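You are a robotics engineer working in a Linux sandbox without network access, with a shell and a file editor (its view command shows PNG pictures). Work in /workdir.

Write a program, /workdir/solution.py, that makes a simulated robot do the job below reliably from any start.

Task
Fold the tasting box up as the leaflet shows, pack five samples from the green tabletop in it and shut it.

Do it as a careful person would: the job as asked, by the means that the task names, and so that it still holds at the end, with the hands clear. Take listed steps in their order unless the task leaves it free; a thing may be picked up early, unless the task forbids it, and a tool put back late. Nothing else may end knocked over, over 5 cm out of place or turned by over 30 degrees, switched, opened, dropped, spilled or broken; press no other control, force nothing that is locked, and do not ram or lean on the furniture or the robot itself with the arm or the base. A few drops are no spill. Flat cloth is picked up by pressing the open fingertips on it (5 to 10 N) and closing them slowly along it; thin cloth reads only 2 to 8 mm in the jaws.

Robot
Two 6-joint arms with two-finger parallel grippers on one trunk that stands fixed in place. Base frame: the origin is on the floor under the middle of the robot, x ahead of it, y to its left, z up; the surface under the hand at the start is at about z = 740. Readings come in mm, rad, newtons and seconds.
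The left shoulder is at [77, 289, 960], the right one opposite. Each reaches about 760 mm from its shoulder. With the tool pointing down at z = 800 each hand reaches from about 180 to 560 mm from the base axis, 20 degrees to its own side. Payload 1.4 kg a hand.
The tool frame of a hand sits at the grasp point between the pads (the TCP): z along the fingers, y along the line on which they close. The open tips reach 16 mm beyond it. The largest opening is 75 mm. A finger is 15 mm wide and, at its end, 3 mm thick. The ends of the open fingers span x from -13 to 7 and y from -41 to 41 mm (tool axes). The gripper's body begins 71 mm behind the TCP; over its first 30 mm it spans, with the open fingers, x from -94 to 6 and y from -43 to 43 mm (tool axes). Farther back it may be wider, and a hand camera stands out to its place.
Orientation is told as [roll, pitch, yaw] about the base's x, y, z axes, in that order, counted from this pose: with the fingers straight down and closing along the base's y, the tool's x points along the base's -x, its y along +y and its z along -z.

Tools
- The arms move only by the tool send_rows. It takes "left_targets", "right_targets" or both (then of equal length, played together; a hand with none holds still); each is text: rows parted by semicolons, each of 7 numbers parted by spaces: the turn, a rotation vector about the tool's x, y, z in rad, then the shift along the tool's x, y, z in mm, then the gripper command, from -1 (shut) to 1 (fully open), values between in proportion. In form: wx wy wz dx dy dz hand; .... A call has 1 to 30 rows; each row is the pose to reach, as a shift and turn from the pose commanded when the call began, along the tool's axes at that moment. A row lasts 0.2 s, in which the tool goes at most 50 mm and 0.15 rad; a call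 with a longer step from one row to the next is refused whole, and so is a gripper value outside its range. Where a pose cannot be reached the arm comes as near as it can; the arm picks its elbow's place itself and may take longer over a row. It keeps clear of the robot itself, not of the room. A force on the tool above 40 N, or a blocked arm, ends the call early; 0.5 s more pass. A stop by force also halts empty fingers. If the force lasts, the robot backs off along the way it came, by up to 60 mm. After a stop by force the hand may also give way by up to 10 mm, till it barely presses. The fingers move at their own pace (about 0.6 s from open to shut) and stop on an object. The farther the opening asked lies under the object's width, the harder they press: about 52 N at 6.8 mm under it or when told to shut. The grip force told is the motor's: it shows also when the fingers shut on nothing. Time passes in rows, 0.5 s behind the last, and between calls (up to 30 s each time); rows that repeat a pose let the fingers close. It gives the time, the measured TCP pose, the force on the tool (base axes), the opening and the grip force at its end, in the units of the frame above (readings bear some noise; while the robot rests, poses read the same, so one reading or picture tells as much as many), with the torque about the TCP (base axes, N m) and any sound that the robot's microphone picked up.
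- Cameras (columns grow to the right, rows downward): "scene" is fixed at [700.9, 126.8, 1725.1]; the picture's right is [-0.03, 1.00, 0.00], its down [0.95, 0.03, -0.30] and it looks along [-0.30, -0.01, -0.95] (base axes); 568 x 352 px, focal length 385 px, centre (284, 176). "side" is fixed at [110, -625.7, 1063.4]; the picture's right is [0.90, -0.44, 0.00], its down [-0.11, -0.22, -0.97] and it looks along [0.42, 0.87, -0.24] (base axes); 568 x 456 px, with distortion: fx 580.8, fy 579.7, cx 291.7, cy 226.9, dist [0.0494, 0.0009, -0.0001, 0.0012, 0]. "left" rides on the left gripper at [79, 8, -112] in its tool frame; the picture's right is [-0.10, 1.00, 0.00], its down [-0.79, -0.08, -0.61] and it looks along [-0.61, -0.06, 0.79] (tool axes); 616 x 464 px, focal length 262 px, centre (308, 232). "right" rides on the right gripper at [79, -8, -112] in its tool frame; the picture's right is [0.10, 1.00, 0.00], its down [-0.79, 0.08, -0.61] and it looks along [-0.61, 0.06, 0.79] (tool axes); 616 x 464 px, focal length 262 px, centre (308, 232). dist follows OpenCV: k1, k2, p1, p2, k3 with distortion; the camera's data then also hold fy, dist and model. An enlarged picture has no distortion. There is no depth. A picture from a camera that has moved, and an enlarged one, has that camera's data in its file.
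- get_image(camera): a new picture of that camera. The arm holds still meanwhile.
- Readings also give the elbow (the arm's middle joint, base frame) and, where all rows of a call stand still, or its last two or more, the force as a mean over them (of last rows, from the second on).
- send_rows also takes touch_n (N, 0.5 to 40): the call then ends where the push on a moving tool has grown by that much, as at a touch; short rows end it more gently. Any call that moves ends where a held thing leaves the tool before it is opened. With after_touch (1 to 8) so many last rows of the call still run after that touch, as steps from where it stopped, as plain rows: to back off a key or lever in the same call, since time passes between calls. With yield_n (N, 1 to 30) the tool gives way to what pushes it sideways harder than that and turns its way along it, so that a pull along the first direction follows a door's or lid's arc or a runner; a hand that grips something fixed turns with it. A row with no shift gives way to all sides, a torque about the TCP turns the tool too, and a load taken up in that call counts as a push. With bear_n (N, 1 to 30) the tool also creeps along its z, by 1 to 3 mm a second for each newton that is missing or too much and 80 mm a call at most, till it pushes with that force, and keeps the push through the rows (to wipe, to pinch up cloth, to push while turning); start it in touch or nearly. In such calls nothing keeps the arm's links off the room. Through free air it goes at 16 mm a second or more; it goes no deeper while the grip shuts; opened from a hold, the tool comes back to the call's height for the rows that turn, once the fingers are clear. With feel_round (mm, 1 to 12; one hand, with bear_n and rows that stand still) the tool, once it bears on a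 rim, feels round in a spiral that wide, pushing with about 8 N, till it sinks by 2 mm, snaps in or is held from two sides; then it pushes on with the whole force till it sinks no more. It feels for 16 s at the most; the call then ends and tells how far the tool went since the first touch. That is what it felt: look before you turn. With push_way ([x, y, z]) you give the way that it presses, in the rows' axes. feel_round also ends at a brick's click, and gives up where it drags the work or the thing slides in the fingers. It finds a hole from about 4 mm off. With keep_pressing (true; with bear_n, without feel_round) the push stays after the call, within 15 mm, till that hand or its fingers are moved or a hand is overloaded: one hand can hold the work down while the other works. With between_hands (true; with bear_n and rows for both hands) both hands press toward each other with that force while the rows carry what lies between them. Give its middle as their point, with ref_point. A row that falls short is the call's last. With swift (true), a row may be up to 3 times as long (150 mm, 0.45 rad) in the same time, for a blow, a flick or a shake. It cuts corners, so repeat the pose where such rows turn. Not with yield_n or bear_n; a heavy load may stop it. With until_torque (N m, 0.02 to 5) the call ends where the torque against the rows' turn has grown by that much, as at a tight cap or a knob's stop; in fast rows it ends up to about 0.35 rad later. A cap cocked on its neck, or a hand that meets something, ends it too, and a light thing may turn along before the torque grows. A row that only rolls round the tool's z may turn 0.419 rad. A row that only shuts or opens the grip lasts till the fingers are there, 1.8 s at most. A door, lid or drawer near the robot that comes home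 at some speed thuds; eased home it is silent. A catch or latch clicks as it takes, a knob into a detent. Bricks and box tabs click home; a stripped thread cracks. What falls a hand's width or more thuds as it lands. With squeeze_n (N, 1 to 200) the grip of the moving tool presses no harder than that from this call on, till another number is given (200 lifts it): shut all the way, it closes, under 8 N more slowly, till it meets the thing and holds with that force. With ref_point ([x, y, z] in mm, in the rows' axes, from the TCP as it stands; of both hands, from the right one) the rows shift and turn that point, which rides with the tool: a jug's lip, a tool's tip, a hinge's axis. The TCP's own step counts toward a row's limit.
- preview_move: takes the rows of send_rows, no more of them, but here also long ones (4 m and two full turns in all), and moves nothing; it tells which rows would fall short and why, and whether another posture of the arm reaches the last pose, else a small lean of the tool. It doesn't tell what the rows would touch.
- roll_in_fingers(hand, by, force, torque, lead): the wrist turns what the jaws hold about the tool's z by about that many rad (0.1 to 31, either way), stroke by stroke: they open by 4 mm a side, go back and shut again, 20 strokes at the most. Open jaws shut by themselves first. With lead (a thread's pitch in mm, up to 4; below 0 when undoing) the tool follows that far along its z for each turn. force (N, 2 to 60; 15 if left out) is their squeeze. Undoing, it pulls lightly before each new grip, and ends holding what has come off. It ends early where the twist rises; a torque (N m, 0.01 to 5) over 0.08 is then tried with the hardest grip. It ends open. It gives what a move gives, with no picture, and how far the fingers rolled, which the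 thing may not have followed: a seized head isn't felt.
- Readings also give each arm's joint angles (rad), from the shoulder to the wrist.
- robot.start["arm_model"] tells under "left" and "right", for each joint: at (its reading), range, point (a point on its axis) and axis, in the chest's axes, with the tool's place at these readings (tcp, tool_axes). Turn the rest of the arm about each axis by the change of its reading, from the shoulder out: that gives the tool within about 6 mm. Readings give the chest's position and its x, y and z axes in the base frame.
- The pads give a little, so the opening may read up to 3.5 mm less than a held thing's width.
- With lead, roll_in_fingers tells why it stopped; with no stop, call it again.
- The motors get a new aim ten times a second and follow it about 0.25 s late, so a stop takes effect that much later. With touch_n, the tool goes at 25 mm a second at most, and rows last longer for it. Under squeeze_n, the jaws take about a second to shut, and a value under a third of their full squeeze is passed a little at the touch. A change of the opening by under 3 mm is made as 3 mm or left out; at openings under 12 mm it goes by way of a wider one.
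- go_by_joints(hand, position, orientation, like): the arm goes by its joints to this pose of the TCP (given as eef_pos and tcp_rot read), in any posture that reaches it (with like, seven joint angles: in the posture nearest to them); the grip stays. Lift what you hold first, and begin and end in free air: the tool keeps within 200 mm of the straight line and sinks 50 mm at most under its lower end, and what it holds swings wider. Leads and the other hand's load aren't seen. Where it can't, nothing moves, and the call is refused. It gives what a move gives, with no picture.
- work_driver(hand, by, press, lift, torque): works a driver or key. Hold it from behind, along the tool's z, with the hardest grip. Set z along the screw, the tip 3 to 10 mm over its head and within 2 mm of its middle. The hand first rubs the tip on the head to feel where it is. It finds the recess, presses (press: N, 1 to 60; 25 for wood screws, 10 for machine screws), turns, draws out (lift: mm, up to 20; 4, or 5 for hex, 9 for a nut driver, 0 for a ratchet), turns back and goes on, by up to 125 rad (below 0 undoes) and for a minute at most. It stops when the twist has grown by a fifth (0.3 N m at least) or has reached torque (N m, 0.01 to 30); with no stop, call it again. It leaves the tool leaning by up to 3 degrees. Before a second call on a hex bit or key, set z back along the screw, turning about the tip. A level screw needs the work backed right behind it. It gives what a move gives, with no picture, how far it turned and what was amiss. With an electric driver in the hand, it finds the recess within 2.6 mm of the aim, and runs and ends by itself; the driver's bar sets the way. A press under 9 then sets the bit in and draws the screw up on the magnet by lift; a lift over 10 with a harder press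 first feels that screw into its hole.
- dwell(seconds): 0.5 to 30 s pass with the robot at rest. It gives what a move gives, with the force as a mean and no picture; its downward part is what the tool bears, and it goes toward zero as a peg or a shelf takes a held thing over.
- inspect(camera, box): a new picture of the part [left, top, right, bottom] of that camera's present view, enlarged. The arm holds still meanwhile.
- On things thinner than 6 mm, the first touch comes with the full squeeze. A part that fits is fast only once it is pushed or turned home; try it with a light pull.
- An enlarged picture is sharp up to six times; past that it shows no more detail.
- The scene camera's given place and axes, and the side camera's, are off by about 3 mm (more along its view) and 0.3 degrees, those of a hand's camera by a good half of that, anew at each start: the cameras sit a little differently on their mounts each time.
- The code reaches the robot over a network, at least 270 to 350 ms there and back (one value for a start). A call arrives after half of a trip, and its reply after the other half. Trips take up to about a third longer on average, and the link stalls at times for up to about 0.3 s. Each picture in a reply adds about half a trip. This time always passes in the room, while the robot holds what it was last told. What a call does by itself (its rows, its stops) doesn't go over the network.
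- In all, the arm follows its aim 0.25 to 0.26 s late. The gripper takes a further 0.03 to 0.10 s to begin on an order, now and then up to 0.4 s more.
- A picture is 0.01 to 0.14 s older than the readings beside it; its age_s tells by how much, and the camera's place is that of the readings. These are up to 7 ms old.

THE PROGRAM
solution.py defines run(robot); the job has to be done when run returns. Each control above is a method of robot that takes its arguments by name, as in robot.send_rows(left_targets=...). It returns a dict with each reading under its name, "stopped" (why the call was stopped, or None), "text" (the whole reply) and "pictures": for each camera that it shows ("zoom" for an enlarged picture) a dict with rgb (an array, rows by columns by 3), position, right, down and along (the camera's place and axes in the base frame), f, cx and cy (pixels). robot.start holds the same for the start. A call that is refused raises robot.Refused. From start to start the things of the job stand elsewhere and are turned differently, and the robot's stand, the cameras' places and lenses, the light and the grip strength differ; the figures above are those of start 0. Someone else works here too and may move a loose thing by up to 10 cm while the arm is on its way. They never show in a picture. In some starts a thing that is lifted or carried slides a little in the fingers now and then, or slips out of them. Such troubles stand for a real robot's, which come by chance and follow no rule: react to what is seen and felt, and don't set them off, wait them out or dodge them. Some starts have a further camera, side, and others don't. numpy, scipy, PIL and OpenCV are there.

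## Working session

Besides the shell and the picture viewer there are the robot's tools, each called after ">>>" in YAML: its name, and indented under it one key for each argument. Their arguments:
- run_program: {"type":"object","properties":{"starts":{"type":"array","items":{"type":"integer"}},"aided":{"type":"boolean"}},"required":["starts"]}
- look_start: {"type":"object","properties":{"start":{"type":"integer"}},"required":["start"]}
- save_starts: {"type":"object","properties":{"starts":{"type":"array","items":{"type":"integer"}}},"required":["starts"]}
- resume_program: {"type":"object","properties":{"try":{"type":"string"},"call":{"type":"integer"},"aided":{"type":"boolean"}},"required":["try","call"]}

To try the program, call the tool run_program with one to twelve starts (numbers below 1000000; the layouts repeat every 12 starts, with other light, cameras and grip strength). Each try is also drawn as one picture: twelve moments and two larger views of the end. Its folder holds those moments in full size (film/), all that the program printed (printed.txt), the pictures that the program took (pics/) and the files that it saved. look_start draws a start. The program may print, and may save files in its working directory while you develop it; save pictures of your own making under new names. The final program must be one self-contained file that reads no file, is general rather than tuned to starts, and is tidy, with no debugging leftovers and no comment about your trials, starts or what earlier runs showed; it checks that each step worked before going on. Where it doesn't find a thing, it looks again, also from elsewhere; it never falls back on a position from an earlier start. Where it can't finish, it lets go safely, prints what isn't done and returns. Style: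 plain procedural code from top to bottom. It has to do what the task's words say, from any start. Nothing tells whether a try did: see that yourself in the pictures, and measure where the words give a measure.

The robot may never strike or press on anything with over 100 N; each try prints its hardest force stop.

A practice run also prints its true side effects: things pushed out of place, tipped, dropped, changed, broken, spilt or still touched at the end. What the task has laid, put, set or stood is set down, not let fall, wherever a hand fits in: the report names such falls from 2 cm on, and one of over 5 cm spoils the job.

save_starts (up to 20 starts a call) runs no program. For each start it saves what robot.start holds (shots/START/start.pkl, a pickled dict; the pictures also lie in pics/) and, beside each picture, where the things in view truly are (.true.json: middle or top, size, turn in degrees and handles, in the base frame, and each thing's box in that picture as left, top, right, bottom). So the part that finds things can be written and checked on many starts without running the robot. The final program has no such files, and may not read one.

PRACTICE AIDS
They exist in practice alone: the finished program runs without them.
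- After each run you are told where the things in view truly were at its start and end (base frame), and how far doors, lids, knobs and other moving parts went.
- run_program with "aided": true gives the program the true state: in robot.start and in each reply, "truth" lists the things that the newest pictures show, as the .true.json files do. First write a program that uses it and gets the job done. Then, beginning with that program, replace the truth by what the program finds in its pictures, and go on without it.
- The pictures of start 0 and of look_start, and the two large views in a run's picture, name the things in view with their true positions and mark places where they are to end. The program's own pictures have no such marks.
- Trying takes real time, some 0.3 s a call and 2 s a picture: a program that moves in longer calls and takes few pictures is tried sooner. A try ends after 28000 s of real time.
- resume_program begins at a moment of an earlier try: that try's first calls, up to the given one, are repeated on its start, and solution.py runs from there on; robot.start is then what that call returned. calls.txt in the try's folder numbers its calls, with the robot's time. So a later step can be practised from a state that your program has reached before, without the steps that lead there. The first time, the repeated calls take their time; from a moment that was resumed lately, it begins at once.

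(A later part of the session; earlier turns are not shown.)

```bash
cd /workdir; ls -R runs/002_start10; cat runs/002_start10/calls.txt; python3 -c "
from PIL import Image
import glob
for f in sorted(glob.glob('runs/002_start10/*/*.png'))+['runs/002_start10/film.png']: print(f,Image.open(f).size)"
```

```text
runs/002_start10:
calls.txt
film
film.png
pics
printed.txt
solution.py

runs/002_start10/film:
00_0s.png
01_0s.png
02_0s.png
03_0s.png
04_0s.png
05_0s.png
06_3s.png
07_3s.png
08_3s.png
09_3s.png
10_3s.png
11_3s.png

runs/002_start10/pics:
000_left.json
000_left.png
000_right.json
000_right.png
000_scene.json
000_scene.png
000_side.json
000_side.png
001_zoom.json
001_zoom.png
002_zoom.json
002_zoom.png
003_zoom.json
003_zoom.png
004_zoom.json
004_zoom.png
005_zoom.json
005_zoom.png
1 0.2 s inspect
2 0.7 s inspect
3 1.3 s inspect
4 1.8 s inspect
5 2.3 s inspect
runs/002_start10/film/00_0s.png (640, 400)
runs/002_start10/film/01_0s.png (640, 400)
runs/002_start10/film/02_0s.png (640, 400)
runs/002_start10/film/03_0s.png (640, 400)
runs/002_start10/film/04_0s.png (640, 400)
runs/002_start10/film/05_0s.png (640, 400)
runs/002_start10/film/06_3s.png (640, 400)
runs/002_start10/film/07_3s.png (640, 400)
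runs/002_start10/film/08_3s.png (640, 400)
runs/002_start10/film/09_3s.png (640, 400)
runs/002_start10/film/10_3s.png (640, 400)
runs/002_start10/film/11_3s.png (640, 400)
runs/002_start10/pics/000_left.png (616, 464)
runs/002_start10/pics/000_right.png (616, 464)
runs/002_start10/pics/000_scene.png (568, 352)
runs/002_start10/pics/000_side.png (568, 456)
runs/002_start10/pics/001_zoom.png (568, 453)
runs/002_start10/pics/002_zoom.png (568, 453)
runs/002_start10/pics/003_zoom.png (568, 453)
runs/002_start10/pics/004_zoom.png (568, 453)
runs/002_start10/pics/005_zoom.png (568, 352)
runs/002_start10/film.png (1280, 1000)
```

View /workdir/runs/002_start10/film.png

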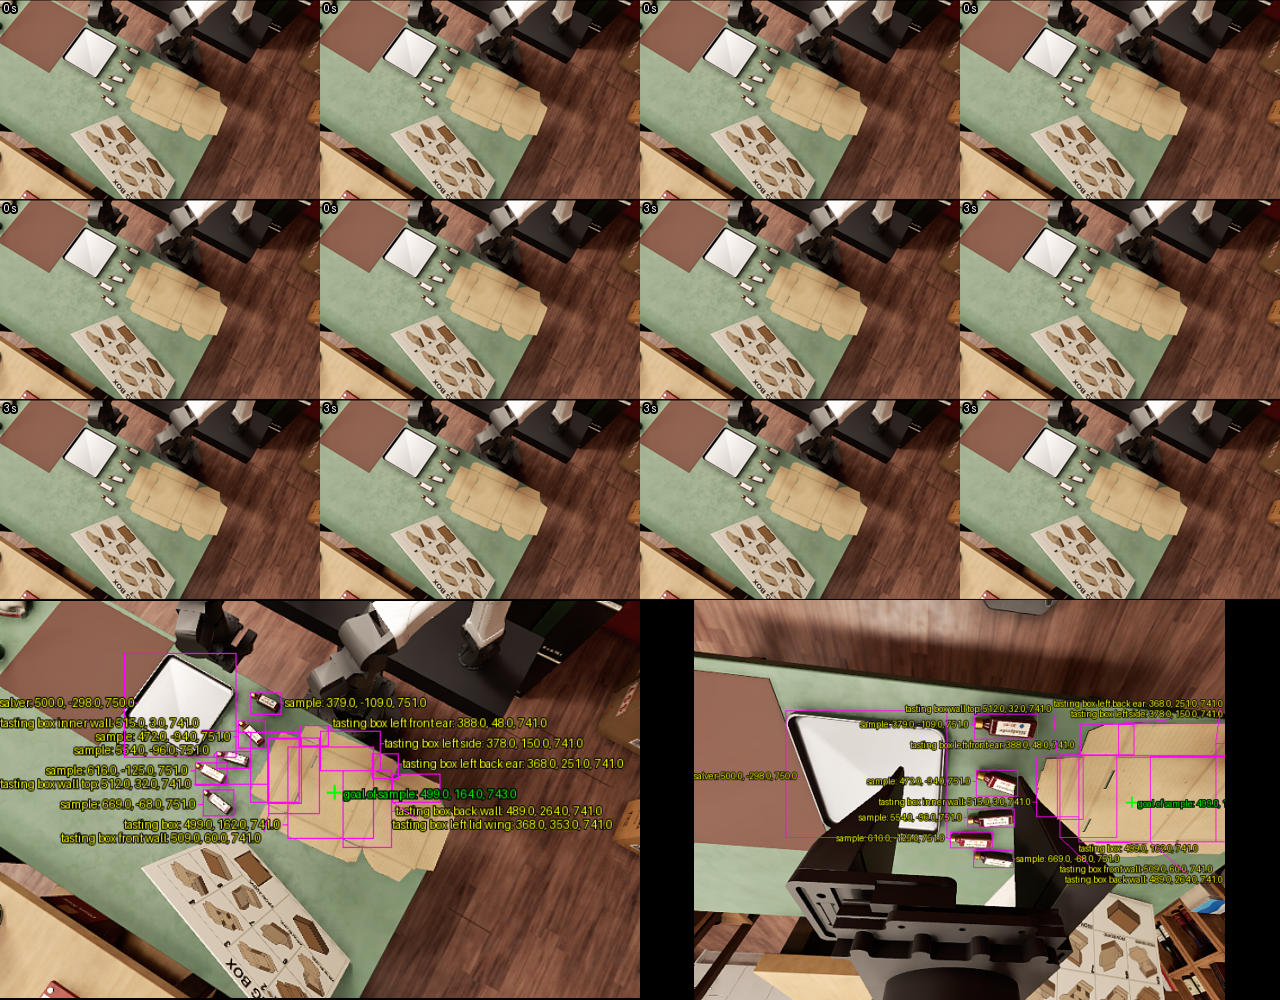

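```bash
cd /workdir; python3 -c "
from PIL import Image
ims=[Image.open(f'runs/002_start10/pics/00{i}_zoom.png') for i in (1,2,3,4)]
M=Image.new('RGB',(568*2,453*2))
for i,im in enumerate(ims): M.paste(im,((i%2)*568,(i//2)*453))
M=M.resize((1704,1359),Image.LANCZOS)
M.save('/tmp/leaf.png')"
```

```text
(no output)
```

View /tmp/leaf.png

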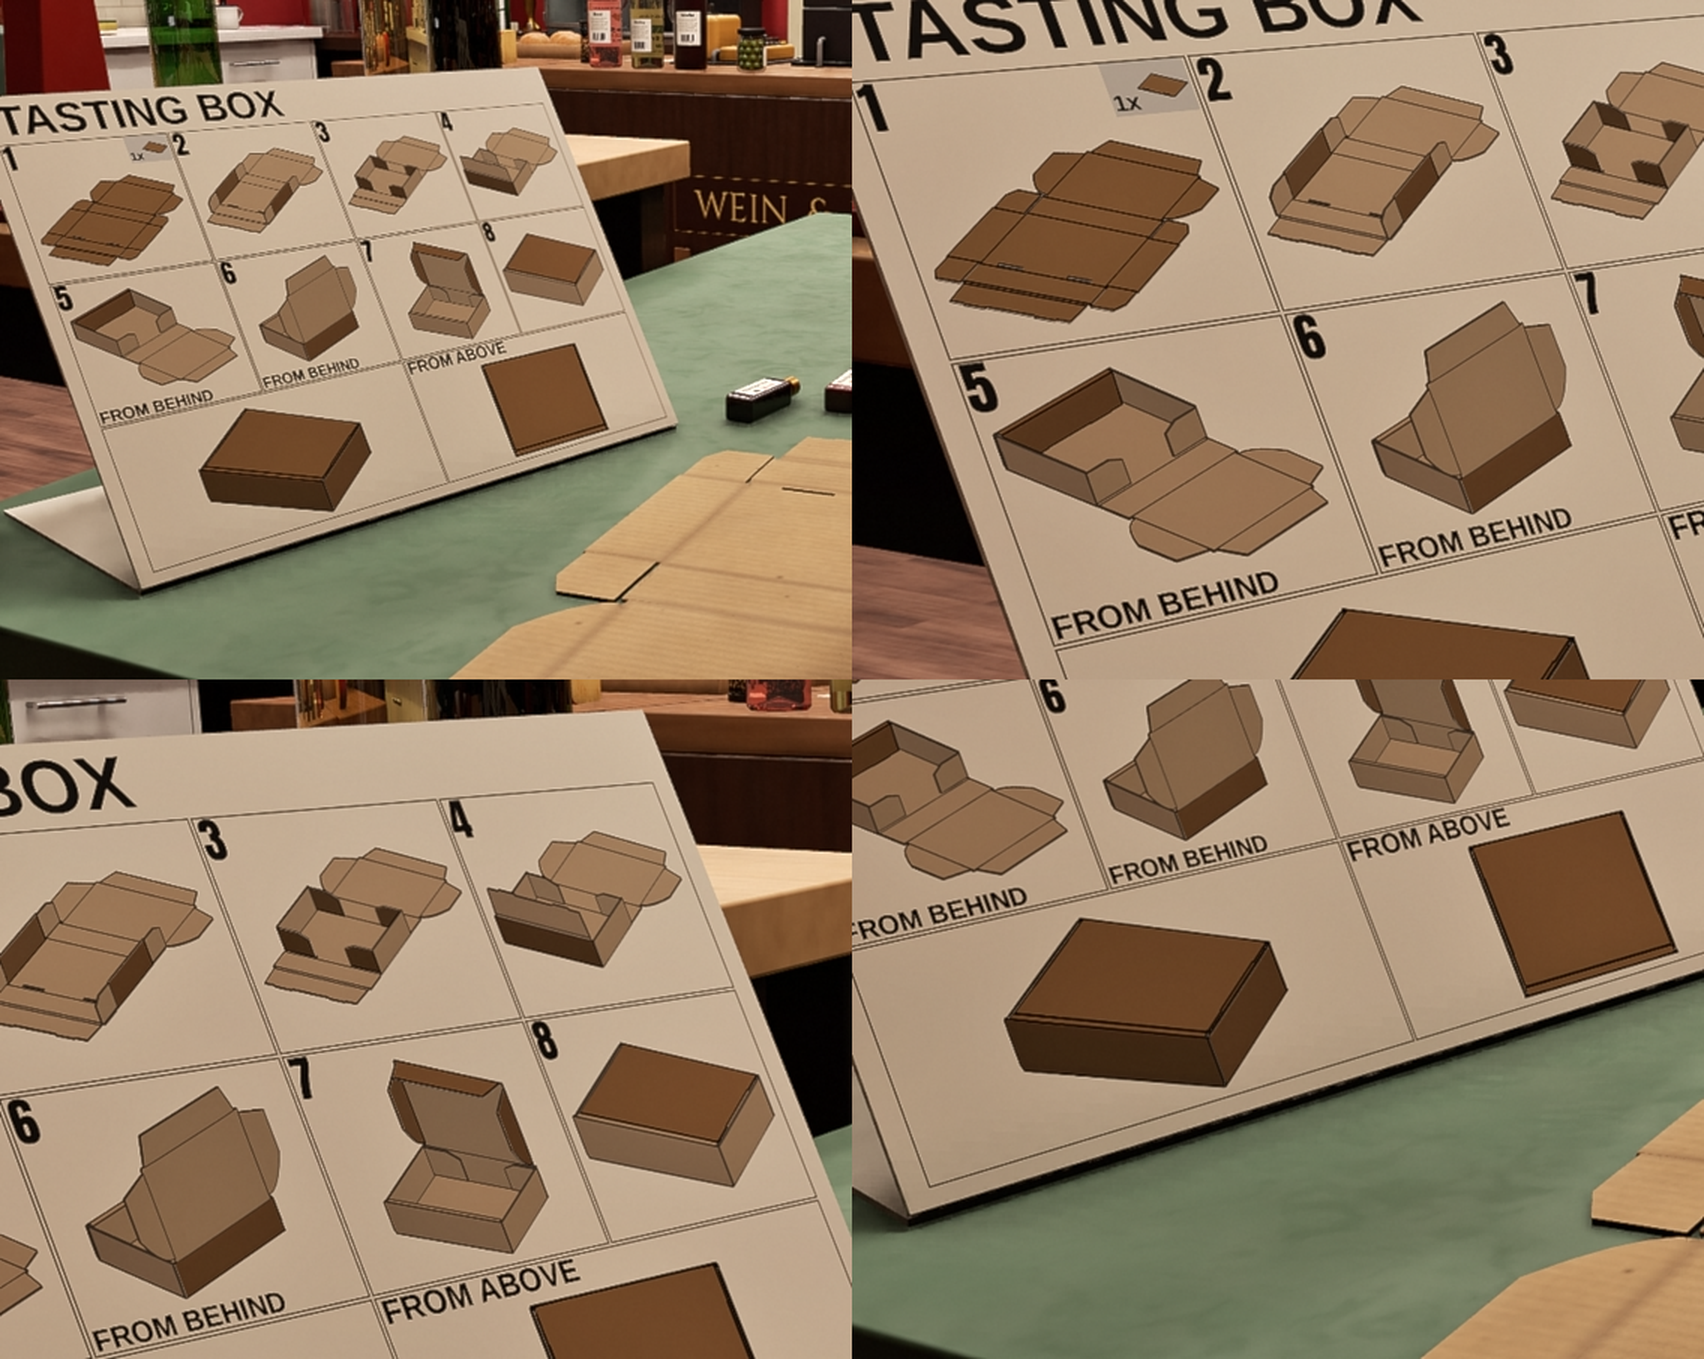

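View /workdir/runs/002_start10/pics/005_zoom.png

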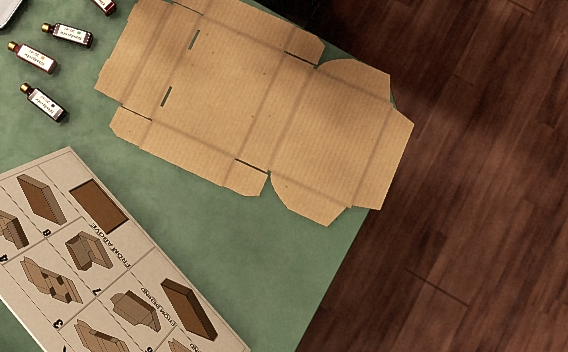

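```bash
mkdir -p /workdir/dev && cd /workdir
python3 - <<'E'
import pickle,numpy as np
from scipy.spatial.transform import Rotation as R
np.set_printoptions(precision=2,suppress=True)
for i in [0,1,5]:
  s=pickle.load(open(f'/workdir/shots/{i}/start.pkl','rb'))
  for h in ['left','right']:
    m=s['arm_model'][h]
    at=np.array(m['at']);P=np.array(m['point']);A=np.array(m['axis'])
    # go to the zero-ish reference q=[0,0,0,pi/2,0,pi/2,0]
    q=np.array([0,0,0,np.pi/2,0,np.pi/2,0])
    T=np.eye(4);pts=[];axs=[]
    for j in range(7):
        pts.append(T[:3,:3]@P[j]+T[:3,3]);axs.append(T[:3,:3]@A[j])
        if j==2: continue
        Rj=R.from_rotvec(A[j]/np.linalg.norm(A[j])*(q[j]-at[j])).as_matrix()
        M=np.eye(4);M[:3,:3]=Rj;M[:3,3]=P[j]-Rj@P[j];T=T@M
    print(i,h);print(np.c_[pts,axs]);print(T[:3,:3]@np.array(m['tcp'])+T[:3,3]);print((T[:3,:3]@np.array(m['tool_axes']).T).T.ravel())
E
cat > solution.py <<'E'
import numpy as np, time
def run(robot):
    t=time.time()
    r=robot.send_rows(left_targets='0 0 0 -20 0 0 1;0 0 0 -40 0 20 1;0 0 0 -60 0 40 1')
    print(time.time()-t, r['text'], list(r.keys()), list(r['pictures'].keys()))
    print([ (x['name']) for x in r['truth']] if isinstance(r['truth'],list) else r['truth'])
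    t=time.time()
    r=robot.dwell(seconds=1)
    print(time.time()-t, r['text'], list(r.keys()))
    t=time.time()
    r=robot.preview_move(left_targets='0 0 0 -300 0 0 1')
    print(time.time()-t, r['text'], list(r.keys()))
    t=time.time()
    r=robot.get_image(camera='left')
    print(time.time()-t, r['text'], list(r.keys()))
    print(dir(robot))
E
```

```text
0 left
[[ 60.   300.   -40.9    0.     0.    -1.  ]
 [ 80.   299.92   0.    -0.     1.     0.  ]
 [ 80.   299.92   0.     0.     0.     0.  ]
 [ 80.   299.93 264.02  -0.     1.     0.  ]
 [324.93 300.03 324.04  -0.     1.    -0.  ]
 [398.96 300.05 363.55  -0.    -0.     1.  ]
 [434.24 300.06 324.09  -1.    -0.    -0.  ]]
[565.29 300.05 280.12]
[ 0.  0. -1. -0.  1.  0.  1.  0.  0.]
0 right
[[  60.   -300.    -40.9     0.      0.      1.  ]
 [  79.97 -300.     -0.     -0.      1.      0.  ]
 [  79.97 -300.     -0.      0.      0.      0.  ]
 [  79.95 -300.01  264.04   -0.      1.      0.  ]
 [ 325.   -299.97  323.98   -0.      1.     -0.  ]
 [ 398.92 -299.95  363.47    0.      0.     -1.  ]
 [ 434.3  -299.99  323.97    1.      0.      0.  ]]
[ 565.24 -299.89  279.98]
[ 0. -0. -1. -0.  1.  0.  1.  0.  0.]
1 left
[[ 60.   300.   -40.9    0.     0.    -1.  ]
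 [ 80.02 299.99   0.     0.     1.     0.  ]
 [ 80.02 299.99   0.     0.     0.     0.  ]
 [ 80.03 300.03 263.97   0.     1.    -0.  ]
 [324.99 299.95 323.91   0.     1.    -0.  ]
 [398.94 300.01 363.44   0.    -0.     1.  ]
 [434.3  300.01 323.95  -1.     0.     0.  ]]
[565.26 299.96 279.92]
[-0.  0. -1.  0.  1. -0.  1. -0. -0.]
1 right
[[  60.   -300.    -40.9     0.      0.      1.  ]
 [  80.01 -299.95   -0.      0.      1.      0.  ]
 [  80.01 -299.95    0.      0.      0.      0.  ]
 [  79.98 -299.93  264.04    0.      1.     -0.  ]
 [ 325.01 -300.02  323.98    0.      1.     -0.  ]
 [ 398.97 -299.98  363.45   -0.      0.     -1.  ]
 [ 434.32 -299.97  323.96    1.     -0.     -0.  ]]
[ 565.24 -299.99  280.01]
[-0. -0. -1.  0.  1. -0.  1. -0. -0.]
5 left
[[ 60.   300.   -40.9    0.     0.    -1.  ]
 [ 80.01 299.99   0.    -0.     1.     0.  ]
 [ 80.01 299.99   0.     0.     0.     0.  ]
 [ 80.03 299.95 263.98  -0.     1.     0.  ]
 [325.01 299.98 324.01  -0.     1.     0.  ]
 [399.01 300.04 363.51  -0.    -0.     1.  ]
 [434.32 300.06 324.06  -1.    -0.    -0.  ]]
[565.33 300.06 280.07]
[ 0.  0. -1. -0.  1.  0.  1.  0.  0.]
5 right
[[  60.   -300.    -40.9     0.      0.      1.  ]
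 [  80.01 -299.99    0.      0.      1.      0.  ]
 [  80.01 -299.99    0.      0.      0.      0.  ]
 [  79.94 -300.    263.96    0.      1.      0.  ]
 [ 324.97 -300.02  324.02    0.      1.      0.  ]
 [ 398.94 -300.01  363.53   -0.      0.     -1.  ]
 [ 434.27 -300.01  324.05    1.     -0.      0.  ]]
[ 565.26 -300.02  280.  ]
[-0. -0. -1.  0.  1.  0.  1. -0.  0.]
```

>>> run_program:
  starts: [0]
  aided: true

```text
start 0: the program ran to its end; ended at 4 s after 4 calls; force stops 0; side effects: none; picture: runs/003_start0/film.png
truly, at the start (base frame, mm): tasting box middle [419.0, 137.0, 741.0], turned 5.0 degrees; sample middle [547.0, -97.0, 751.0], turned -93.0 degrees; tasting box inside top [418.0, 139.0, 743.0], turned 5.0 degrees; sample middle [363.0, -113.0, 751.0], turned -84.0 degrees; sample middle [502.0, -109.0, 751.0], turned -87.0 degrees; sample middle [447.0, -107.0, 751.0], turned -86.0 degrees; sample middle [621.0, -152.0, 751.0], turned -75.0 degrees; tasting box left side middle [297.0, 127.0, 741.0], turned to -0.0 degrees (shut 90.0, open 0.0); tasting box left front ear middle [306.0, 24.0, 741.0], turned to -0.0 degrees (shut 90.0, open 0.0); tasting box left back ear middle [288.0, 228.0, 741.0], turned to 0.0 degrees (shut 90.0, open 0.0); tasting box front wall middle [427.0, 35.0, 741.0], turned to -0.0 degrees (shut 90.0, open 0.0); tasting box wall top middle [430.0, 6.0, 741.0], turned to 0.0 degrees (shut 90.0, open 0.0); tasting box back wall middle [410.0, 239.0, 741.0], turned to 0.0 degrees (shut 90.0, open 0.0); tasting box inner wall middle [432.0, -22.0, 741.0], turned to 0.0 degrees (shut 90.0, open 0.0); tasting box left lid wing middle [291.0, 329.0, 741.0], turned to 0.0 degrees (shut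 90.0, open 0.0); tasting box right side middle [540.0, 147.0, 741.0], turned to -0.0 degrees (shut 90.0, open 0.0)
truly, at the end (base frame, mm): tasting box middle [419.0, 137.0, 741.0], turned 5.0 degrees; sample middle [547.0, -97.0, 751.0], turned -93.0 degrees; tasting box inside top [418.0, 139.0, 743.0], turned 5.0 degrees; sample middle [363.0, -113.0, 751.0], turned -84.0 degrees; sample middle [502.0, -109.0, 751.0], turned -87.0 degrees; sample middle [447.0, -107.0, 751.0], turned -86.0 degrees; sample middle [621.0, -152.0, 751.0], turned -75.0 degrees; tasting box left side middle [297.0, 127.0, 741.0], turned to -0.0 degrees (shut 90.0, open 0.0); tasting box front wall middle [427.0, 35.0, 741.0], turned to -0.0 degrees (shut 90.0, open 0.0); tasting box left front ear middle [306.0, 24.0, 741.0], turned to -0.0 degrees (shut 90.0, open 0.0); tasting box wall top middle [430.0, 6.0, 741.0], turned to 0.0 degrees (shut 90.0, open 0.0); tasting box inner wall middle [432.0, -22.0, 741.0], turned to 0.0 degrees (shut 90.0, open 0.0); tasting box back wall middle [410.0, 239.0, 741.0], turned to 0.0 degrees (shut 90.0, open 0.0); tasting box left back ear middle [288.0, 228.0, 741.0], turned to 0.0 degrees (shut 90.0, open 0.0); tasting box right side middle [540.0, 147.0, 741.0], turned to -0.0 degrees (shut 90.0, open 0.0); tasting box right front ear middle [549.0, 45.0, 741.0], turned to -0.0 degrees (shut 90.0, open 0.0)
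truly, parts that move: tasting box left side turns from 90 (shut) to 0 (open) degrees: -0 at the start, -0 to -0 on the way, -0 at the end; tasting box left front ear turns from 90 (shut) to 0 (open) degrees: -0 at the start, -0 to -0 on the way, -0 at the end; tasting box left back ear turns from 90 (shut) to 0 (open) degrees: 0 at the start, 0 to 0 on the way, 0 at the end; tasting box front wall turns from 90 (shut) to 0 (open) degrees: -0 at the start, -0 to -0 on the way, -0 at the end; tasting box wall top turns from 90 (shut) to 0 (open) degrees: 0 at the start, 0 to 0 on the way, 0 at the end; tasting box back wall turns from 90 (shut) to 0 (open) degrees: 0 at the start, 0 to 0 on the way, 0 at the end; tasting box inner wall turns from 90 (shut) to 0 (open) degrees: 0 at the start, 0 to 0 on the way, 0 at the end; tasting box left lid wing turns from 90 (shut) to 0 (open) degrees: 0 at the start, 0 to 0 on the way, 0 at the end
t_grasp_force', 'right_joint angles', 'right_elbow', "left joints allow a turn about the tool's z of", 'chest position', 'chest axes', 'truth', 'pictures'] []
['tasting box', 'sample', 'tasting box inside', 'sample', 'sample', 'sample', 'sample', 'tasting box left side', 'tasting box front wall', 'tasting box left front ear', 'tasting box wall top', 'tasting box back wall', 'tasting box inner wall', 'tasting box left back ear', 'tasting box right side', 'tasting box right front ear']
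2.06634783744812 t: 3.1
left_eef_pos: [368.4, 103.6, 912.5]
left_tcp_rot: [-0.005, 0.008, -0.007]
left_wrist_force: [-8.4, 3.4, -1.2]
left_mean force: [-7.66, 3.23, -1.73]
left_wrist_torque: [0.05, 0.05, 0.06]
left_gripper_width: 75.0
left_grasp_force: 0.0
left_joint angles: [0.504, 0.536, 0.0, 1.412, 1.197, 1.562, 0.497]
left_elbow: [194.9, 225.1, 1187.0]
right_eef_pos: [303.2, -136.6, 978.5]
right_tcp_rot: [0.012, 0.004, 0.007]
right_wrist_force: [-0.4, 0.2, -0.8]
right_mean force: [0.03, -0.08, 0.04]
right_wrist_torque: [0.0, -0.01, 0.0]
right_gripper_width: 75.0
right_grasp_force: 0.1
right_joint angles: [0.513, 0.22, 0.0, 1.587, 1.332, 1.559, 0.504]
right_elbow: [128.0, -261.9, 1218.0]
chest position: [-0.0, 0.0, 959.8]
chest axes: [[1.0, 0.0, 0.0], [0.0, 1.0, 0.0], [0.0, 0.0, 1.0]] ['stopped', 'text', 't', 'left_eef_pos', 'left_tcp_rot', 'left_wrist_force', 'left_mean force', 'left_wrist_torque', 'left_gripper_width', 'left_grasp_force', 'left_joint angles', 'left_elbow', 'right_eef_pos', 'right_tcp_rot', 'right_wrist_force', 'right_mean force', 'right_wrist_torque', 'right_gripper_width', 'right_grasp_force', 'right_joint angles', 'right_elbow', 'chest position', 'chest axes', 'truth', 'pictures']
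0.6317281723022461 left hand would fall short: row 1 (row 1: joint 4 at its end (1 is at the shoulder); short by 208.0 mm and 0.0 rad; no clear posture reaches the last pose from here) ['stopped', 'text', 'left hand would fall short', 'truth', 'pictures']
1.802525520324707 taken ['stopped', 'text', 'taken', 'truth', 'pictures']
['Refused', '__class__', '__delattr__', '__dict__', '__dir__', '__doc__', '__eq__', '__firstlineno__', '__format__', '__ge__', '__getattr__', '__getattribute__', '__getstate__', '__gt__', '__hash__', '__init__', '__init_subclass__', '__le__', '__lt__', '__module__', '__ne__', '__new__', '__reduce__', '__reduce_ex__', '__repr__', '__setattr__', '__sizeof__', '__static_attributes__', '__str__', '__subclasshook__', '__weakref__', '_answer', '_n', 'start']
```

```bash
cd /workdir; head -c 1500 runs/003_start0/printed.txt; ls runs/003_start0/pics; cat runs/003_start0/calls.txt
```

```text
2.0101158618927 t: 1.3
left_eef_pos: [364.9, 104.8, 911.5]
left_tcp_rot: [0.0, 0.021, 0.0]
left_wrist_force: [-7.3, 4.3, -1.8]
left_wrist_torque: [0.06, 0.1, 0.07]
left_gripper_width: 75.0
left_grasp_force: 0.2
left_joint angles: [0.506, 0.534, 0.0, 1.421, 1.204, 1.562, 0.506]
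left_elbow: [194.9, 225.1, 1187.0]
right_eef_pos: [303.2, -136.6, 978.5]
right_tcp_rot: [0.012, 0.004, 0.007]
right_wrist_force: [-0.4, 0.5, -0.3]
right_wrist_torque: [0.02, 0.01, -0.02]
right_gripper_width: 75.0
right_grasp_force: 0.1
right_joint angles: [0.513, 0.22, 0.0, 1.587, 1.332, 1.559, 0.504]
right_elbow: [128.0, -261.9, 1218.0]
left joints allow a turn about the tool's z of: [2.618, -1.571]
chest position: [0.1, 0.0, 959.8]
chest axes: [[1.0, 0.0, -0.0001], [0.0, 1.0, 0.0], [0.0001, 0.0, 1.0]] ['stopped', 'text', 't', 'left_eef_pos', 'left_tcp_rot', 'left_wrist_force', 'left_wrist_torque', 'left_gripper_width', 'left_grasp_force', 'left_joint angles', 'left_elbow', 'right_eef_pos', 'right_tcp_rot', 'right_wrist_force', 'right_wrist_torque', 'right_gripper_width', 'right_grasp_force', 'right_joint angles', 'right_elbow', "left joints allow a turn about the tool's z of", 'chest position', 'chest axes', 'truth', 'pictures'] []
['tasting box', 'sample', 'tasting box inside', 'sample', 'sample', 'sample', 'sample', 'tasting box left side', 'tasting box front wall', 'tasting box left front ear', 'tasting box wall top', 'tasting box back wall', 'tasting box inner wall', 'tasting box left back ear', '000_left.json
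000_left.png
000_right.json
000_right.png
000_scene.json
000_scene.png
000_side.json
000_side.png
004_left.json
004_left.png
1 1.3 s send_rows
2 3.1 s dwell
3 3.5 s preview_move
4 3.8 s get_image
```

```bash
cd /workdir; cat > dev/kin.py <<'E'
import numpy as np
from scipy.spatial.transform import Rotation as Rot

SIGN = {'left': 1.0, 'right': -1.0}
DOWN = np.diag([-1.0, 1.0, -1.0])
Q_LO = np.array([-2.583, -1.536, 0.035, -1.536, 0.035, -2.059])
Q_HI = np.array([3.019, 2.059, 3.054, 1.536, 3.107, 2.059])
Q_REF = np.array([0, 0, np.pi / 2, 0, np.pi / 2, 0])
SHOULDER_Z = 960.0


def pose(R=None, p=(0, 0, 0)):
    T = np.eye(4)
    if R is not None:
        T[:3, :3] = R
    T[:3, 3] = p
    return T


def inv(T):
    return pose(T[:3, :3].T, -T[:3, :3].T @ T[:3, 3])


def rot(axis, angle):
    x, y, z = np.asarray(axis, float) / np.linalg.norm(axis)
    K = np.array([[0, -z, y], [z, 0, -x], [-y, x, 0]])
    return np.eye(3) + np.sin(angle) * K + (1 - np.cos(angle)) * K @ K


def turn_about(point, axis, angle):
    R = rot(axis, angle)
    point = np.asarray(point, float)
    return pose(R, point - R @ point)


def apply(T, pts):
    return np.asarray(pts, float) @ T[:3, :3].T + T[:3, 3]


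def arm_axes(hand):
    s = SIGN[hand]
    y, z = 300 * s, SHOULDER_Z
    points = np.array([[60, y, z], [80, y, z], [80, y, z + 264], [325, y, z + 324], [399, y, z + 324], [399, y, z + 324]])
    axes = np.array([[0, 0, -s], [0, 1, 0], [0, 1, 0], [0, 1, 0], [0, 0, s], [-s, 0, 0]])
    tool = pose(np.array([[0, 0, 1], [0, 1, 0], [-1, 0, 0]]), [565.3, y, z + 280])
    return points, axes, tool


def fk(hand, q, full=False):
    points, axes, tool = arm_axes(hand)
    T = np.eye(4)
    P, A, L = [], [], []
    for p, a, d in zip(points, axes, np.asarray(q) - Q_REF):
        P.append(apply(T, p))
        A.append(T[:3, :3] @ a)
        T = T @ turn_about(p, a, d)
        L.append(T)
    return (T @ tool, np.array(P), np.array(A), L) if full else T @ tool


def jacobian(hand, q):
    T, P, A, _ = fk(hand, q, True)
    return np.vstack([np.cross(A, T[:3, 3] - P).T, A.T])


def ik(hand, T):
    """Elbow-up joint angles for a tool pose, and how far (rad or mm/100) they stay inside the arm's limits."""
    s = SIGN[hand]
    X, Z = T[:3, 0], T[:3, 2]
    W = T[:3, 3] - 166.3 * Z - 44 * X - [60, 300 * s, SHOULDER_Z]
    az = np.arctan2(W[1], W[0])
    B = rot([0, 0, 1], -az)
    z = B @ Z
    side = np.arcsin(np.clip(z[1], -1, 1))
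    pitch = np.arctan2(-z[2], z[0])
    if pitch < -np.pi / 2:
        pitch += 2 * np.pi
    x = rot([0, 0, 1], -side) @ rot([0, 1, 0], -pitch) @ B @ X
    roll = np.arctan2(x[1], -x[2])
    r = np.hypot(W[0], W[1]) - 20 - 74 * np.cos(pitch)
    h = W[2] + 74 * np.sin(pitch)
    a, b, d = 264.0, np.hypot(245, 60), np.hypot(r, h)
    bend = np.arccos(np.clip((d * d - a * a - b * b) / (2 * a * b), -1, 1))
    q2 = np.arctan2(r, h) - np.arctan2(b * np.sin(bend), a + b * np.cos(bend))
    q3 = bend + np.arctan2(60, 245)
    q = np.array([-s * az, q2, q3, pitch - q2 - q3 + np.pi / 2, np.pi / 2 + s * side, -s * roll])
    return q, min((q - Q_LO).min(), (Q_HI - q).min(), (a + b - d) / 100)


def read_pose(r, hand):
    return pose(Rot.from_euler('xyz', r[hand + '_tcp_rot']).as_matrix() @ DOWN, r[hand + '_eef_pos'])


def read_joints(r, hand):
    return np.delete(np.array(r[hand + '_joint angles'], float), 2)
E
python3 - <<'E'
import sys,pickle;sys.path.insert(0,'/workdir/dev')
from kin import *
np.set_printoptions(precision=3,suppress=True)
for i in [0,6]:
  s=pickle.load(open(f'/workdir/shots/{i}/start.pkl','rb'))
  for h in SIGN:
    q=read_joints(s,h);T=read_pose(s,h)
    print(q,ik(h,T),(fk(h,q)-T)[:3,3],np.abs((fk(h,q)-T)[:3,:3]).max())
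rng=np.random.default_rng(0);bad=0
for k in range(1000):
    for h in SIGN:
        q=rng.uniform([-1,-.5,.5,-1.5,.2,-2],[1.5,1.5,2.5,1.5,2.9,2])
        T=fk(h,q);q2,m=ik(h,T)
        if np.abs(fk(h,q2)-T).max()>1e-3: bad+=1
print(bad)
E
cat > solution.py <<'E'
import numpy as np, time
def run(robot):
    t=time.time()
    for b in ([215,120,320,185],[215,180,320,245],[310,120,415,185],[310,180,415,245],[205,115,420,248]):
        r=robot.inspect(camera='scene',box=b)
        print(r['text'],time.time()-t)
    r=robot.inspect(camera='scene',box=[165,115,260,174])
    r=robot.inspect(camera='side',box=[300,0,520,180])
    r=robot.inspect(camera='side',box=[330,90,430,170])
    r=robot.inspect(camera='left',box=[200,170,420,340])
E
```

```text
[0.578 0.33  1.552 1.251 1.56  0.569] (array([0.578, 0.329, 1.553, 1.25 , 1.56 , 0.568]), np.float64(0.28622113995672627)) [-0.015 -0.164  0.109] 0.0009716825064047946
[0.513 0.22  1.587 1.332 1.559 0.504] (array([0.512, 0.221, 1.586, 1.332, 1.558, 0.504]), np.float64(0.2036417067111853)) [-0.127  0.006  0.001] 0.0005768689408119209
[0.534 0.271 1.419 1.445 1.559 0.532] (array([0.534, 0.27 , 1.417, 1.447, 1.559, 0.531]), np.float64(0.08895540681328229)) [ 0.149 -0.002 -0.667] 0.0009630441822889549
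[-0.548  0.096  1.6    1.44   1.578 -0.539] (array([-0.548,  0.097,  1.6  ,  1.44 ,  1.579, -0.54 ]), np.float64(0.09624087771141343)) [-0.022  0.126  0.28 ] 0.001102318140327697
0
```

>>> run_program:
  starts: [3]

```text
start 3: the program ran to its end; ended at 5 s after 9 calls; force stops 0; side effects: none; picture: runs/004_start3/film.png
truly, at the start (base frame, mm): tasting box middle [504.0, 191.0, 741.0], turned 16.0 degrees; sample middle [406.0, -59.0, 751.0], turned -86.0 degrees; tasting box inside top [504.0, 193.0, 743.0], turned 16.0 degrees; sample middle [486.0, -72.0, 751.0], turned -96.0 degrees; sample middle [719.0, 3.0, 751.0], turned -88.0 degrees; sample middle [596.0, -65.0, 751.0], turned -109.0 degrees; sample middle [535.0, -68.0, 751.0], turned -94.0 degrees; tasting box left back ear middle [359.0, 255.0, 741.0], turned to 0.0 degrees (shut 90.0, open 0.0); tasting box left side middle [387.0, 157.0, 741.0], turned to -0.0 degrees (shut 90.0, open 0.0); tasting box back wall middle [476.0, 289.0, 741.0], turned to 0.0 degrees (shut 90.0, open 0.0); tasting box left lid wing middle [342.0, 355.0, 741.0], turned to 0.0 degrees (shut 90.0, open 0.0); tasting box left front ear middle [415.0, 59.0, 741.0], turned to -0.0 degrees (shut 90.0, open 0.0); tasting box lid middle [450.0, 383.0, 741.0], turned to 0.0 degrees (shut 90.0, open 0.0); tasting box front wall middle [533.0, 93.0, 741.0], turned to -0.0 degrees (shut 90.0, open 0.0); tasting box wall top middle [540.0, 65.0, 741.0], turned to 0.0 degrees (shut 90.0, open 0.0); tasting box inner wall middle [548.0, 38.0, 741.0], turned to 0.0 degrees (shut 90.0, open 0.0)
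truly, at the end (base frame, mm): tasting box middle [504.0, 191.0, 741.0], turned 16.0 degrees; sample middle [406.0, -59.0, 751.0], turned -86.0 degrees; tasting box inside top [504.0, 193.0, 743.0], turned 16.0 degrees; sample middle [486.0, -72.0, 751.0], turned -96.0 degrees; sample middle [719.0, 3.0, 751.0], turned -88.0 degrees; sample middle [596.0, -65.0, 751.0], turned -109.0 degrees; sample middle [535.0, -68.0, 751.0], turned -94.0 degrees; tasting box left back ear middle [359.0, 255.0, 741.0], turned to 0.0 degrees (shut 90.0, open 0.0); tasting box left side middle [387.0, 157.0, 741.0], turned to -0.0 degrees (shut 90.0, open 0.0); tasting box back wall middle [476.0, 289.0, 741.0], turned to 0.0 degrees (shut 90.0, open 0.0); tasting box left lid wing middle [342.0, 355.0, 741.0], turned to 0.0 degrees (shut 90.0, open 0.0); tasting box left front ear middle [415.0, 59.0, 741.0], turned to -0.0 degrees (shut 90.0, open 0.0); tasting box lid middle [450.0, 383.0, 741.0], turned to 0.0 degrees (shut 90.0, open 0.0); tasting box front wall middle [533.0, 93.0, 741.0], turned to -0.0 degrees (shut 90.0, open 0.0); tasting box wall top middle [540.0, 65.0, 741.0], turned to 0.0 degrees (shut 90.0, open 0.0); tasting box inner wall middle [548.0, 38.0, 741.0], turned to 0.0 degrees (shut 90.0, open 0.0)
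truly, parts that move: tasting box left back ear turns from 90 (shut) to 0 (open) degrees: 0 at the start, 0 to 0 on the way, 0 at the end; tasting box left side turns from 90 (shut) to 0 (open) degrees: -0 at the start, -0 to -0 on the way, -0 at the end; tasting box back wall turns from 90 (shut) to 0 (open) degrees: 0 at the start, 0 to 0 on the way, 0 at the end; tasting box left lid wing turns from 90 (shut) to 0 (open) degrees: 0 at the start, 0 to 0 on the way, 0 at the end; tasting box left front ear turns from 90 (shut) to 0 (open) degrees: -0 at the start, -0 to -0 on the way, -0 at the end; tasting box lid turns from 90 (shut) to 0 (open) degrees: 0 at the start, 0 to 0 on the way, 0 at the end; tasting box front wall turns from 90 (shut) to 0 (open) degrees: -0 at the start, -0 to -0 on the way, -0 at the end; tasting box wall top turns from 90 (shut) to 0 (open) degrees: 0 at the start, 0 to 0 on the way, 0 at the end
5.41 times; it has an f, cx and cy of its own 0.9710946083068848
5.41 times; it has an f, cx and cy of its own 2.2358908653259277
5.41 times; it has an f, cx and cy of its own 3.354156494140625
5.41 times; it has an f, cx and cy of its own 4.51513671875
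2.64 times; it has an f, cx and cy of its own 5.823831558227539
```

```bash
cd /workdir; cat > dev/tools.py <<'E'
import json, numpy as np, cv2
from PIL import Image
def loadpic(path):
    p=json.load(open(path.replace('.png','.json')))
    for k in ('position','right','down','along'): p[k]=np.array(p[k],float)
    p['rgb']=np.array(Image.open(path).convert('RGB'))
    return p
def proj(p,X):
    d=np.asarray(X,float)-p['position']
    z=d@p['along']
    return np.stack([p['cx']+p['f']*(d@p['right'])/z,p['cy']+p['f']*(d@p['down'])/z],-1)
def montage(ims,cols,path,size=None):
    ims=[Image.fromarray(i) if isinstance(i,np.ndarray) else (Image.open(i) if isinstance(i,str) else i) for i in ims]
    if size: ims=[i.resize(size,Image.LANCZOS) for i in ims]
    W=max(i.size[0] for i in ims);H=max(i.size[1] for i in ims)
    M=Image.new('RGB',(W*cols,H*((len(ims)+cols-1)//cols)))
    for k,i in enumerate(ims): M.paste(i,((k%cols)*W,(k//cols)*H))
    M.save(path)
E
python3 - <<'E'
import sys;sys.path.insert(0,'/workdir/dev')
from tools import *
from kin import *
import glob
B=pose(rot([0,0,1],np.radians(15.7)),[504,191,743])
S=3.0
v,u=np.meshgrid(np.arange(-210,350,1/S),np.arange(-170,170,1/S))
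X=apply(B,np.stack([u,v,0*u],-1))
out=np.zeros(u.shape+(3,),np.uint8)
for k in (5,1,2,3,4):
    p=loadpic(f'/workdir/runs/004_start3/pics/00{k}_zoom.png')
    uv=proj(p,X).astype(np.float32)-0.5
    im=cv2.remap(p['rgb'],uv[...,0],uv[...,1],cv2.INTER_CUBIC)
    m=(uv[...,0]>1)&(uv[...,0]<566)&(uv[...,1]>1)&(uv[...,1]<350)
    out[m]=im[m]
out=np.clip(out*1.5,0,255).astype(np.uint8)
np.save('/tmp/rect.npy',out)
for vv in range(-200,350,50):
    x=int((vv+210)*S);cv2.line(out,(x,0),(x,15),(255,255,0));cv2.putText(out,str(vv),(x+2,25),0,.5,(255,255,0))
for uu in range(-150,170,50):
    y=int((uu+170)*S);cv2.line(out,(0,y),(15,y),(255,255,0));cv2.putText(out,str(uu),(16,y),0,.5,(255,255,0))
Image.fromarray(out).save('/tmp/a.png')
# hinge geometry from the truth files
from collections import defaultdict
D=defaultdict(list)
for i in range(12):
    T={}
    for f in glob.glob(f'/workdir/shots/{i}/pics/*.true.json'):
        for t in json.load(open(f))['things']: T[t['name']]=t
    b=T['tasting box']
    far=[t for n,t in T.items() if 'pivot' in t]
    yaw=np.radians(b['yaw'])
    # refine yaw by the wall centres
    c=np.array(b['centre'][:2]); d=np.array(T['tasting box inner wall']['centre'][:2])-np.array(T['tasting box back wall']['centre'][:2])
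    yaw=np.arctan2(d[1],d[0])+np.pi/2
    R=rot([0,0,1],-yaw)[:2,:2]
    for n,t in T.items():
        if 'pivot' in t:
            D[n].append(np.r_[R@(np.array(t['pivot'][:2])-c),t['pivot'][2],R@(np.array(t['centre'][:2])-c), R@(np.array(t['handles'][0][:2])-c) if 'handles' in t else [0,0]])
for n in D: print(n,len(D[n]),np.round(np.mean(D[n],0),1))
E
```

```text
tasting box left side 12 [-9.650e+01  2.000e-01  7.411e+02 -1.222e+02  3.000e-01  0.000e+00
  0.000e+00]
tasting box left front ear 12 [-122.9  -73.   741.  -122.1 -102.4 -111.9 -125.2]
tasting box left back ear 12 [-122.6   73.4  741.1 -122.   101.9 -111.7  123.8]
tasting box front wall 11 [-2.000e-01 -7.660e+01  7.410e+02 -1.000e-01 -1.021e+02  0.000e+00
  0.000e+00]
tasting box wall top 12 [-2.000e-01 -1.275e+02  7.410e+02 -1.000e-01 -1.311e+02  0.000e+00
  0.000e+00]
tasting box back wall 12 [ 0.000e+00  7.670e+01  7.411e+02 -1.000e-01  1.022e+02  0.000e+00
  0.000e+00]
tasting box inner wall 12 [-1.000e-01 -1.343e+02  7.410e+02 -1.000e-01 -1.593e+02 -1.000e-01
 -1.766e+02]
tasting box left lid wing 10 [ -91.9  199.3  741.1 -111.3  202.6 -126.8  214.5]
tasting box right side 4 [ 9.620e+01 -2.000e-01  7.410e+02  1.216e+02 -1.000e-01  0.000e+00
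  0.000e+00]
tasting box right front ear 2 [ 122.8  -73.2  741.   122.  -102.5  117.6 -125.3]
tasting box lid 2 [1.000e-01 1.277e+02 7.410e+02 6.000e-01 1.995e+02 0.000e+00 0.000e+00]
```

View /tmp/a.png

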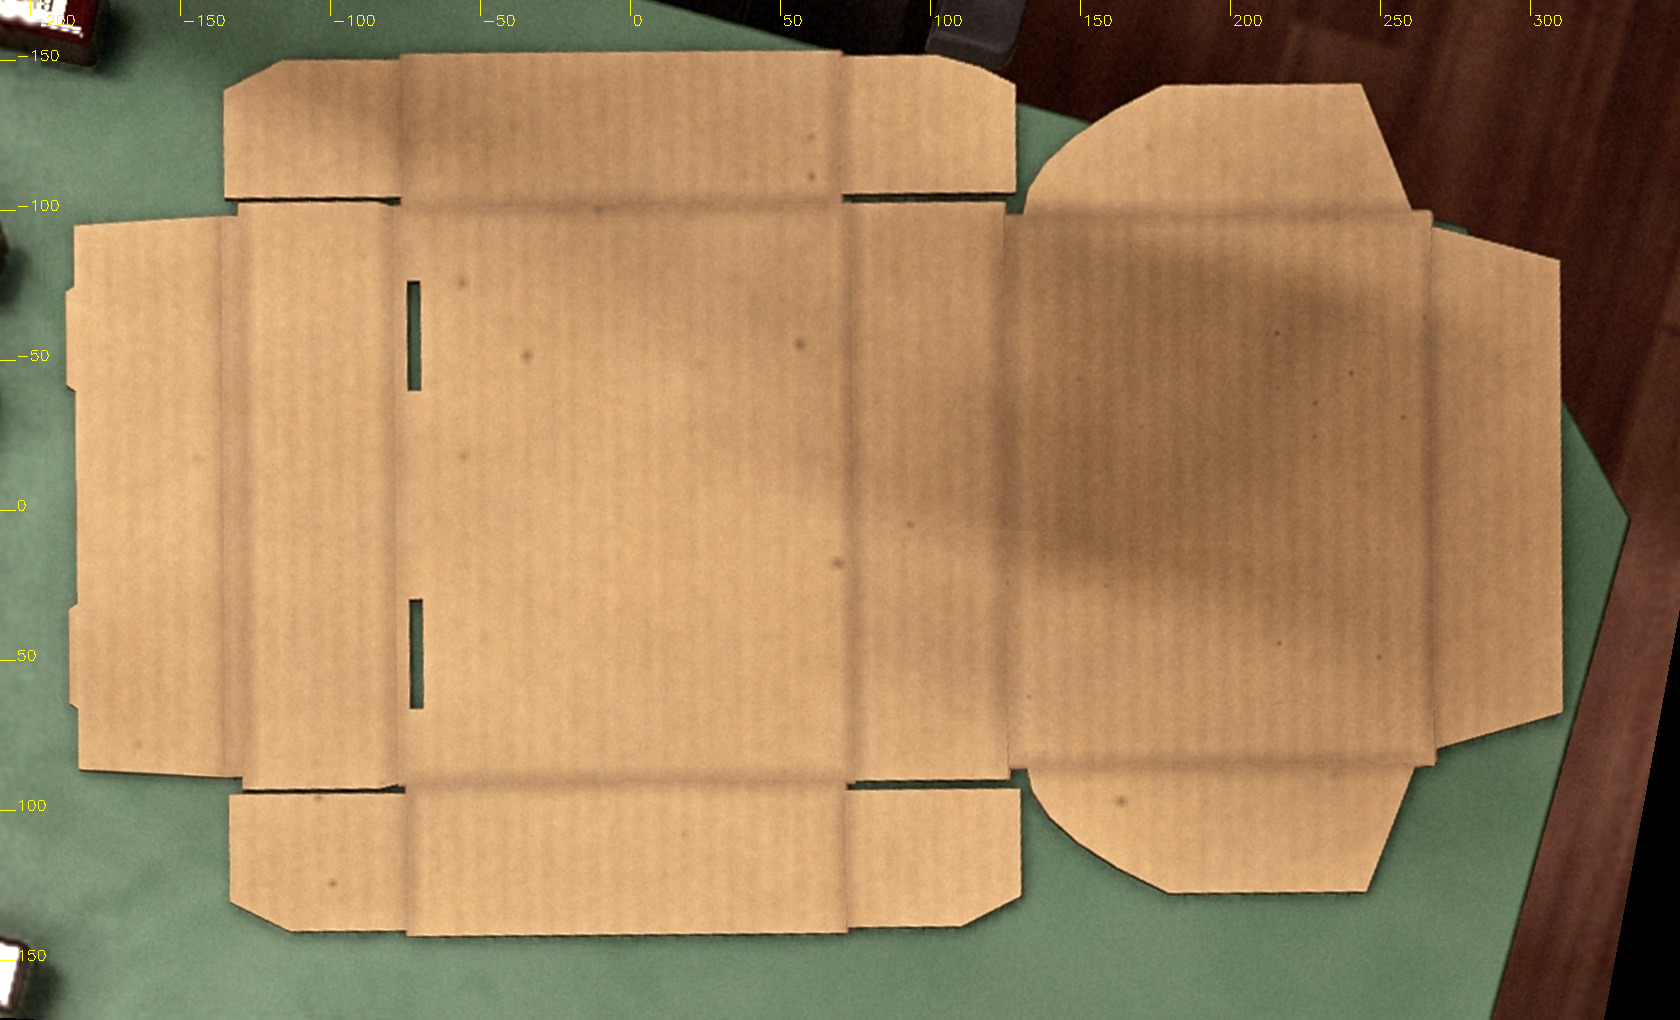

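```bash
cd /workdir; python3 - <<'E'
import sys;sys.path.insert(0,'/workdir/dev')
from tools import *
montage([f'runs/004_start3/pics/00{k}_zoom.png' for k in (6,7,8,9)],2,'/tmp/a.png')
E
```

```text
(no output)
```

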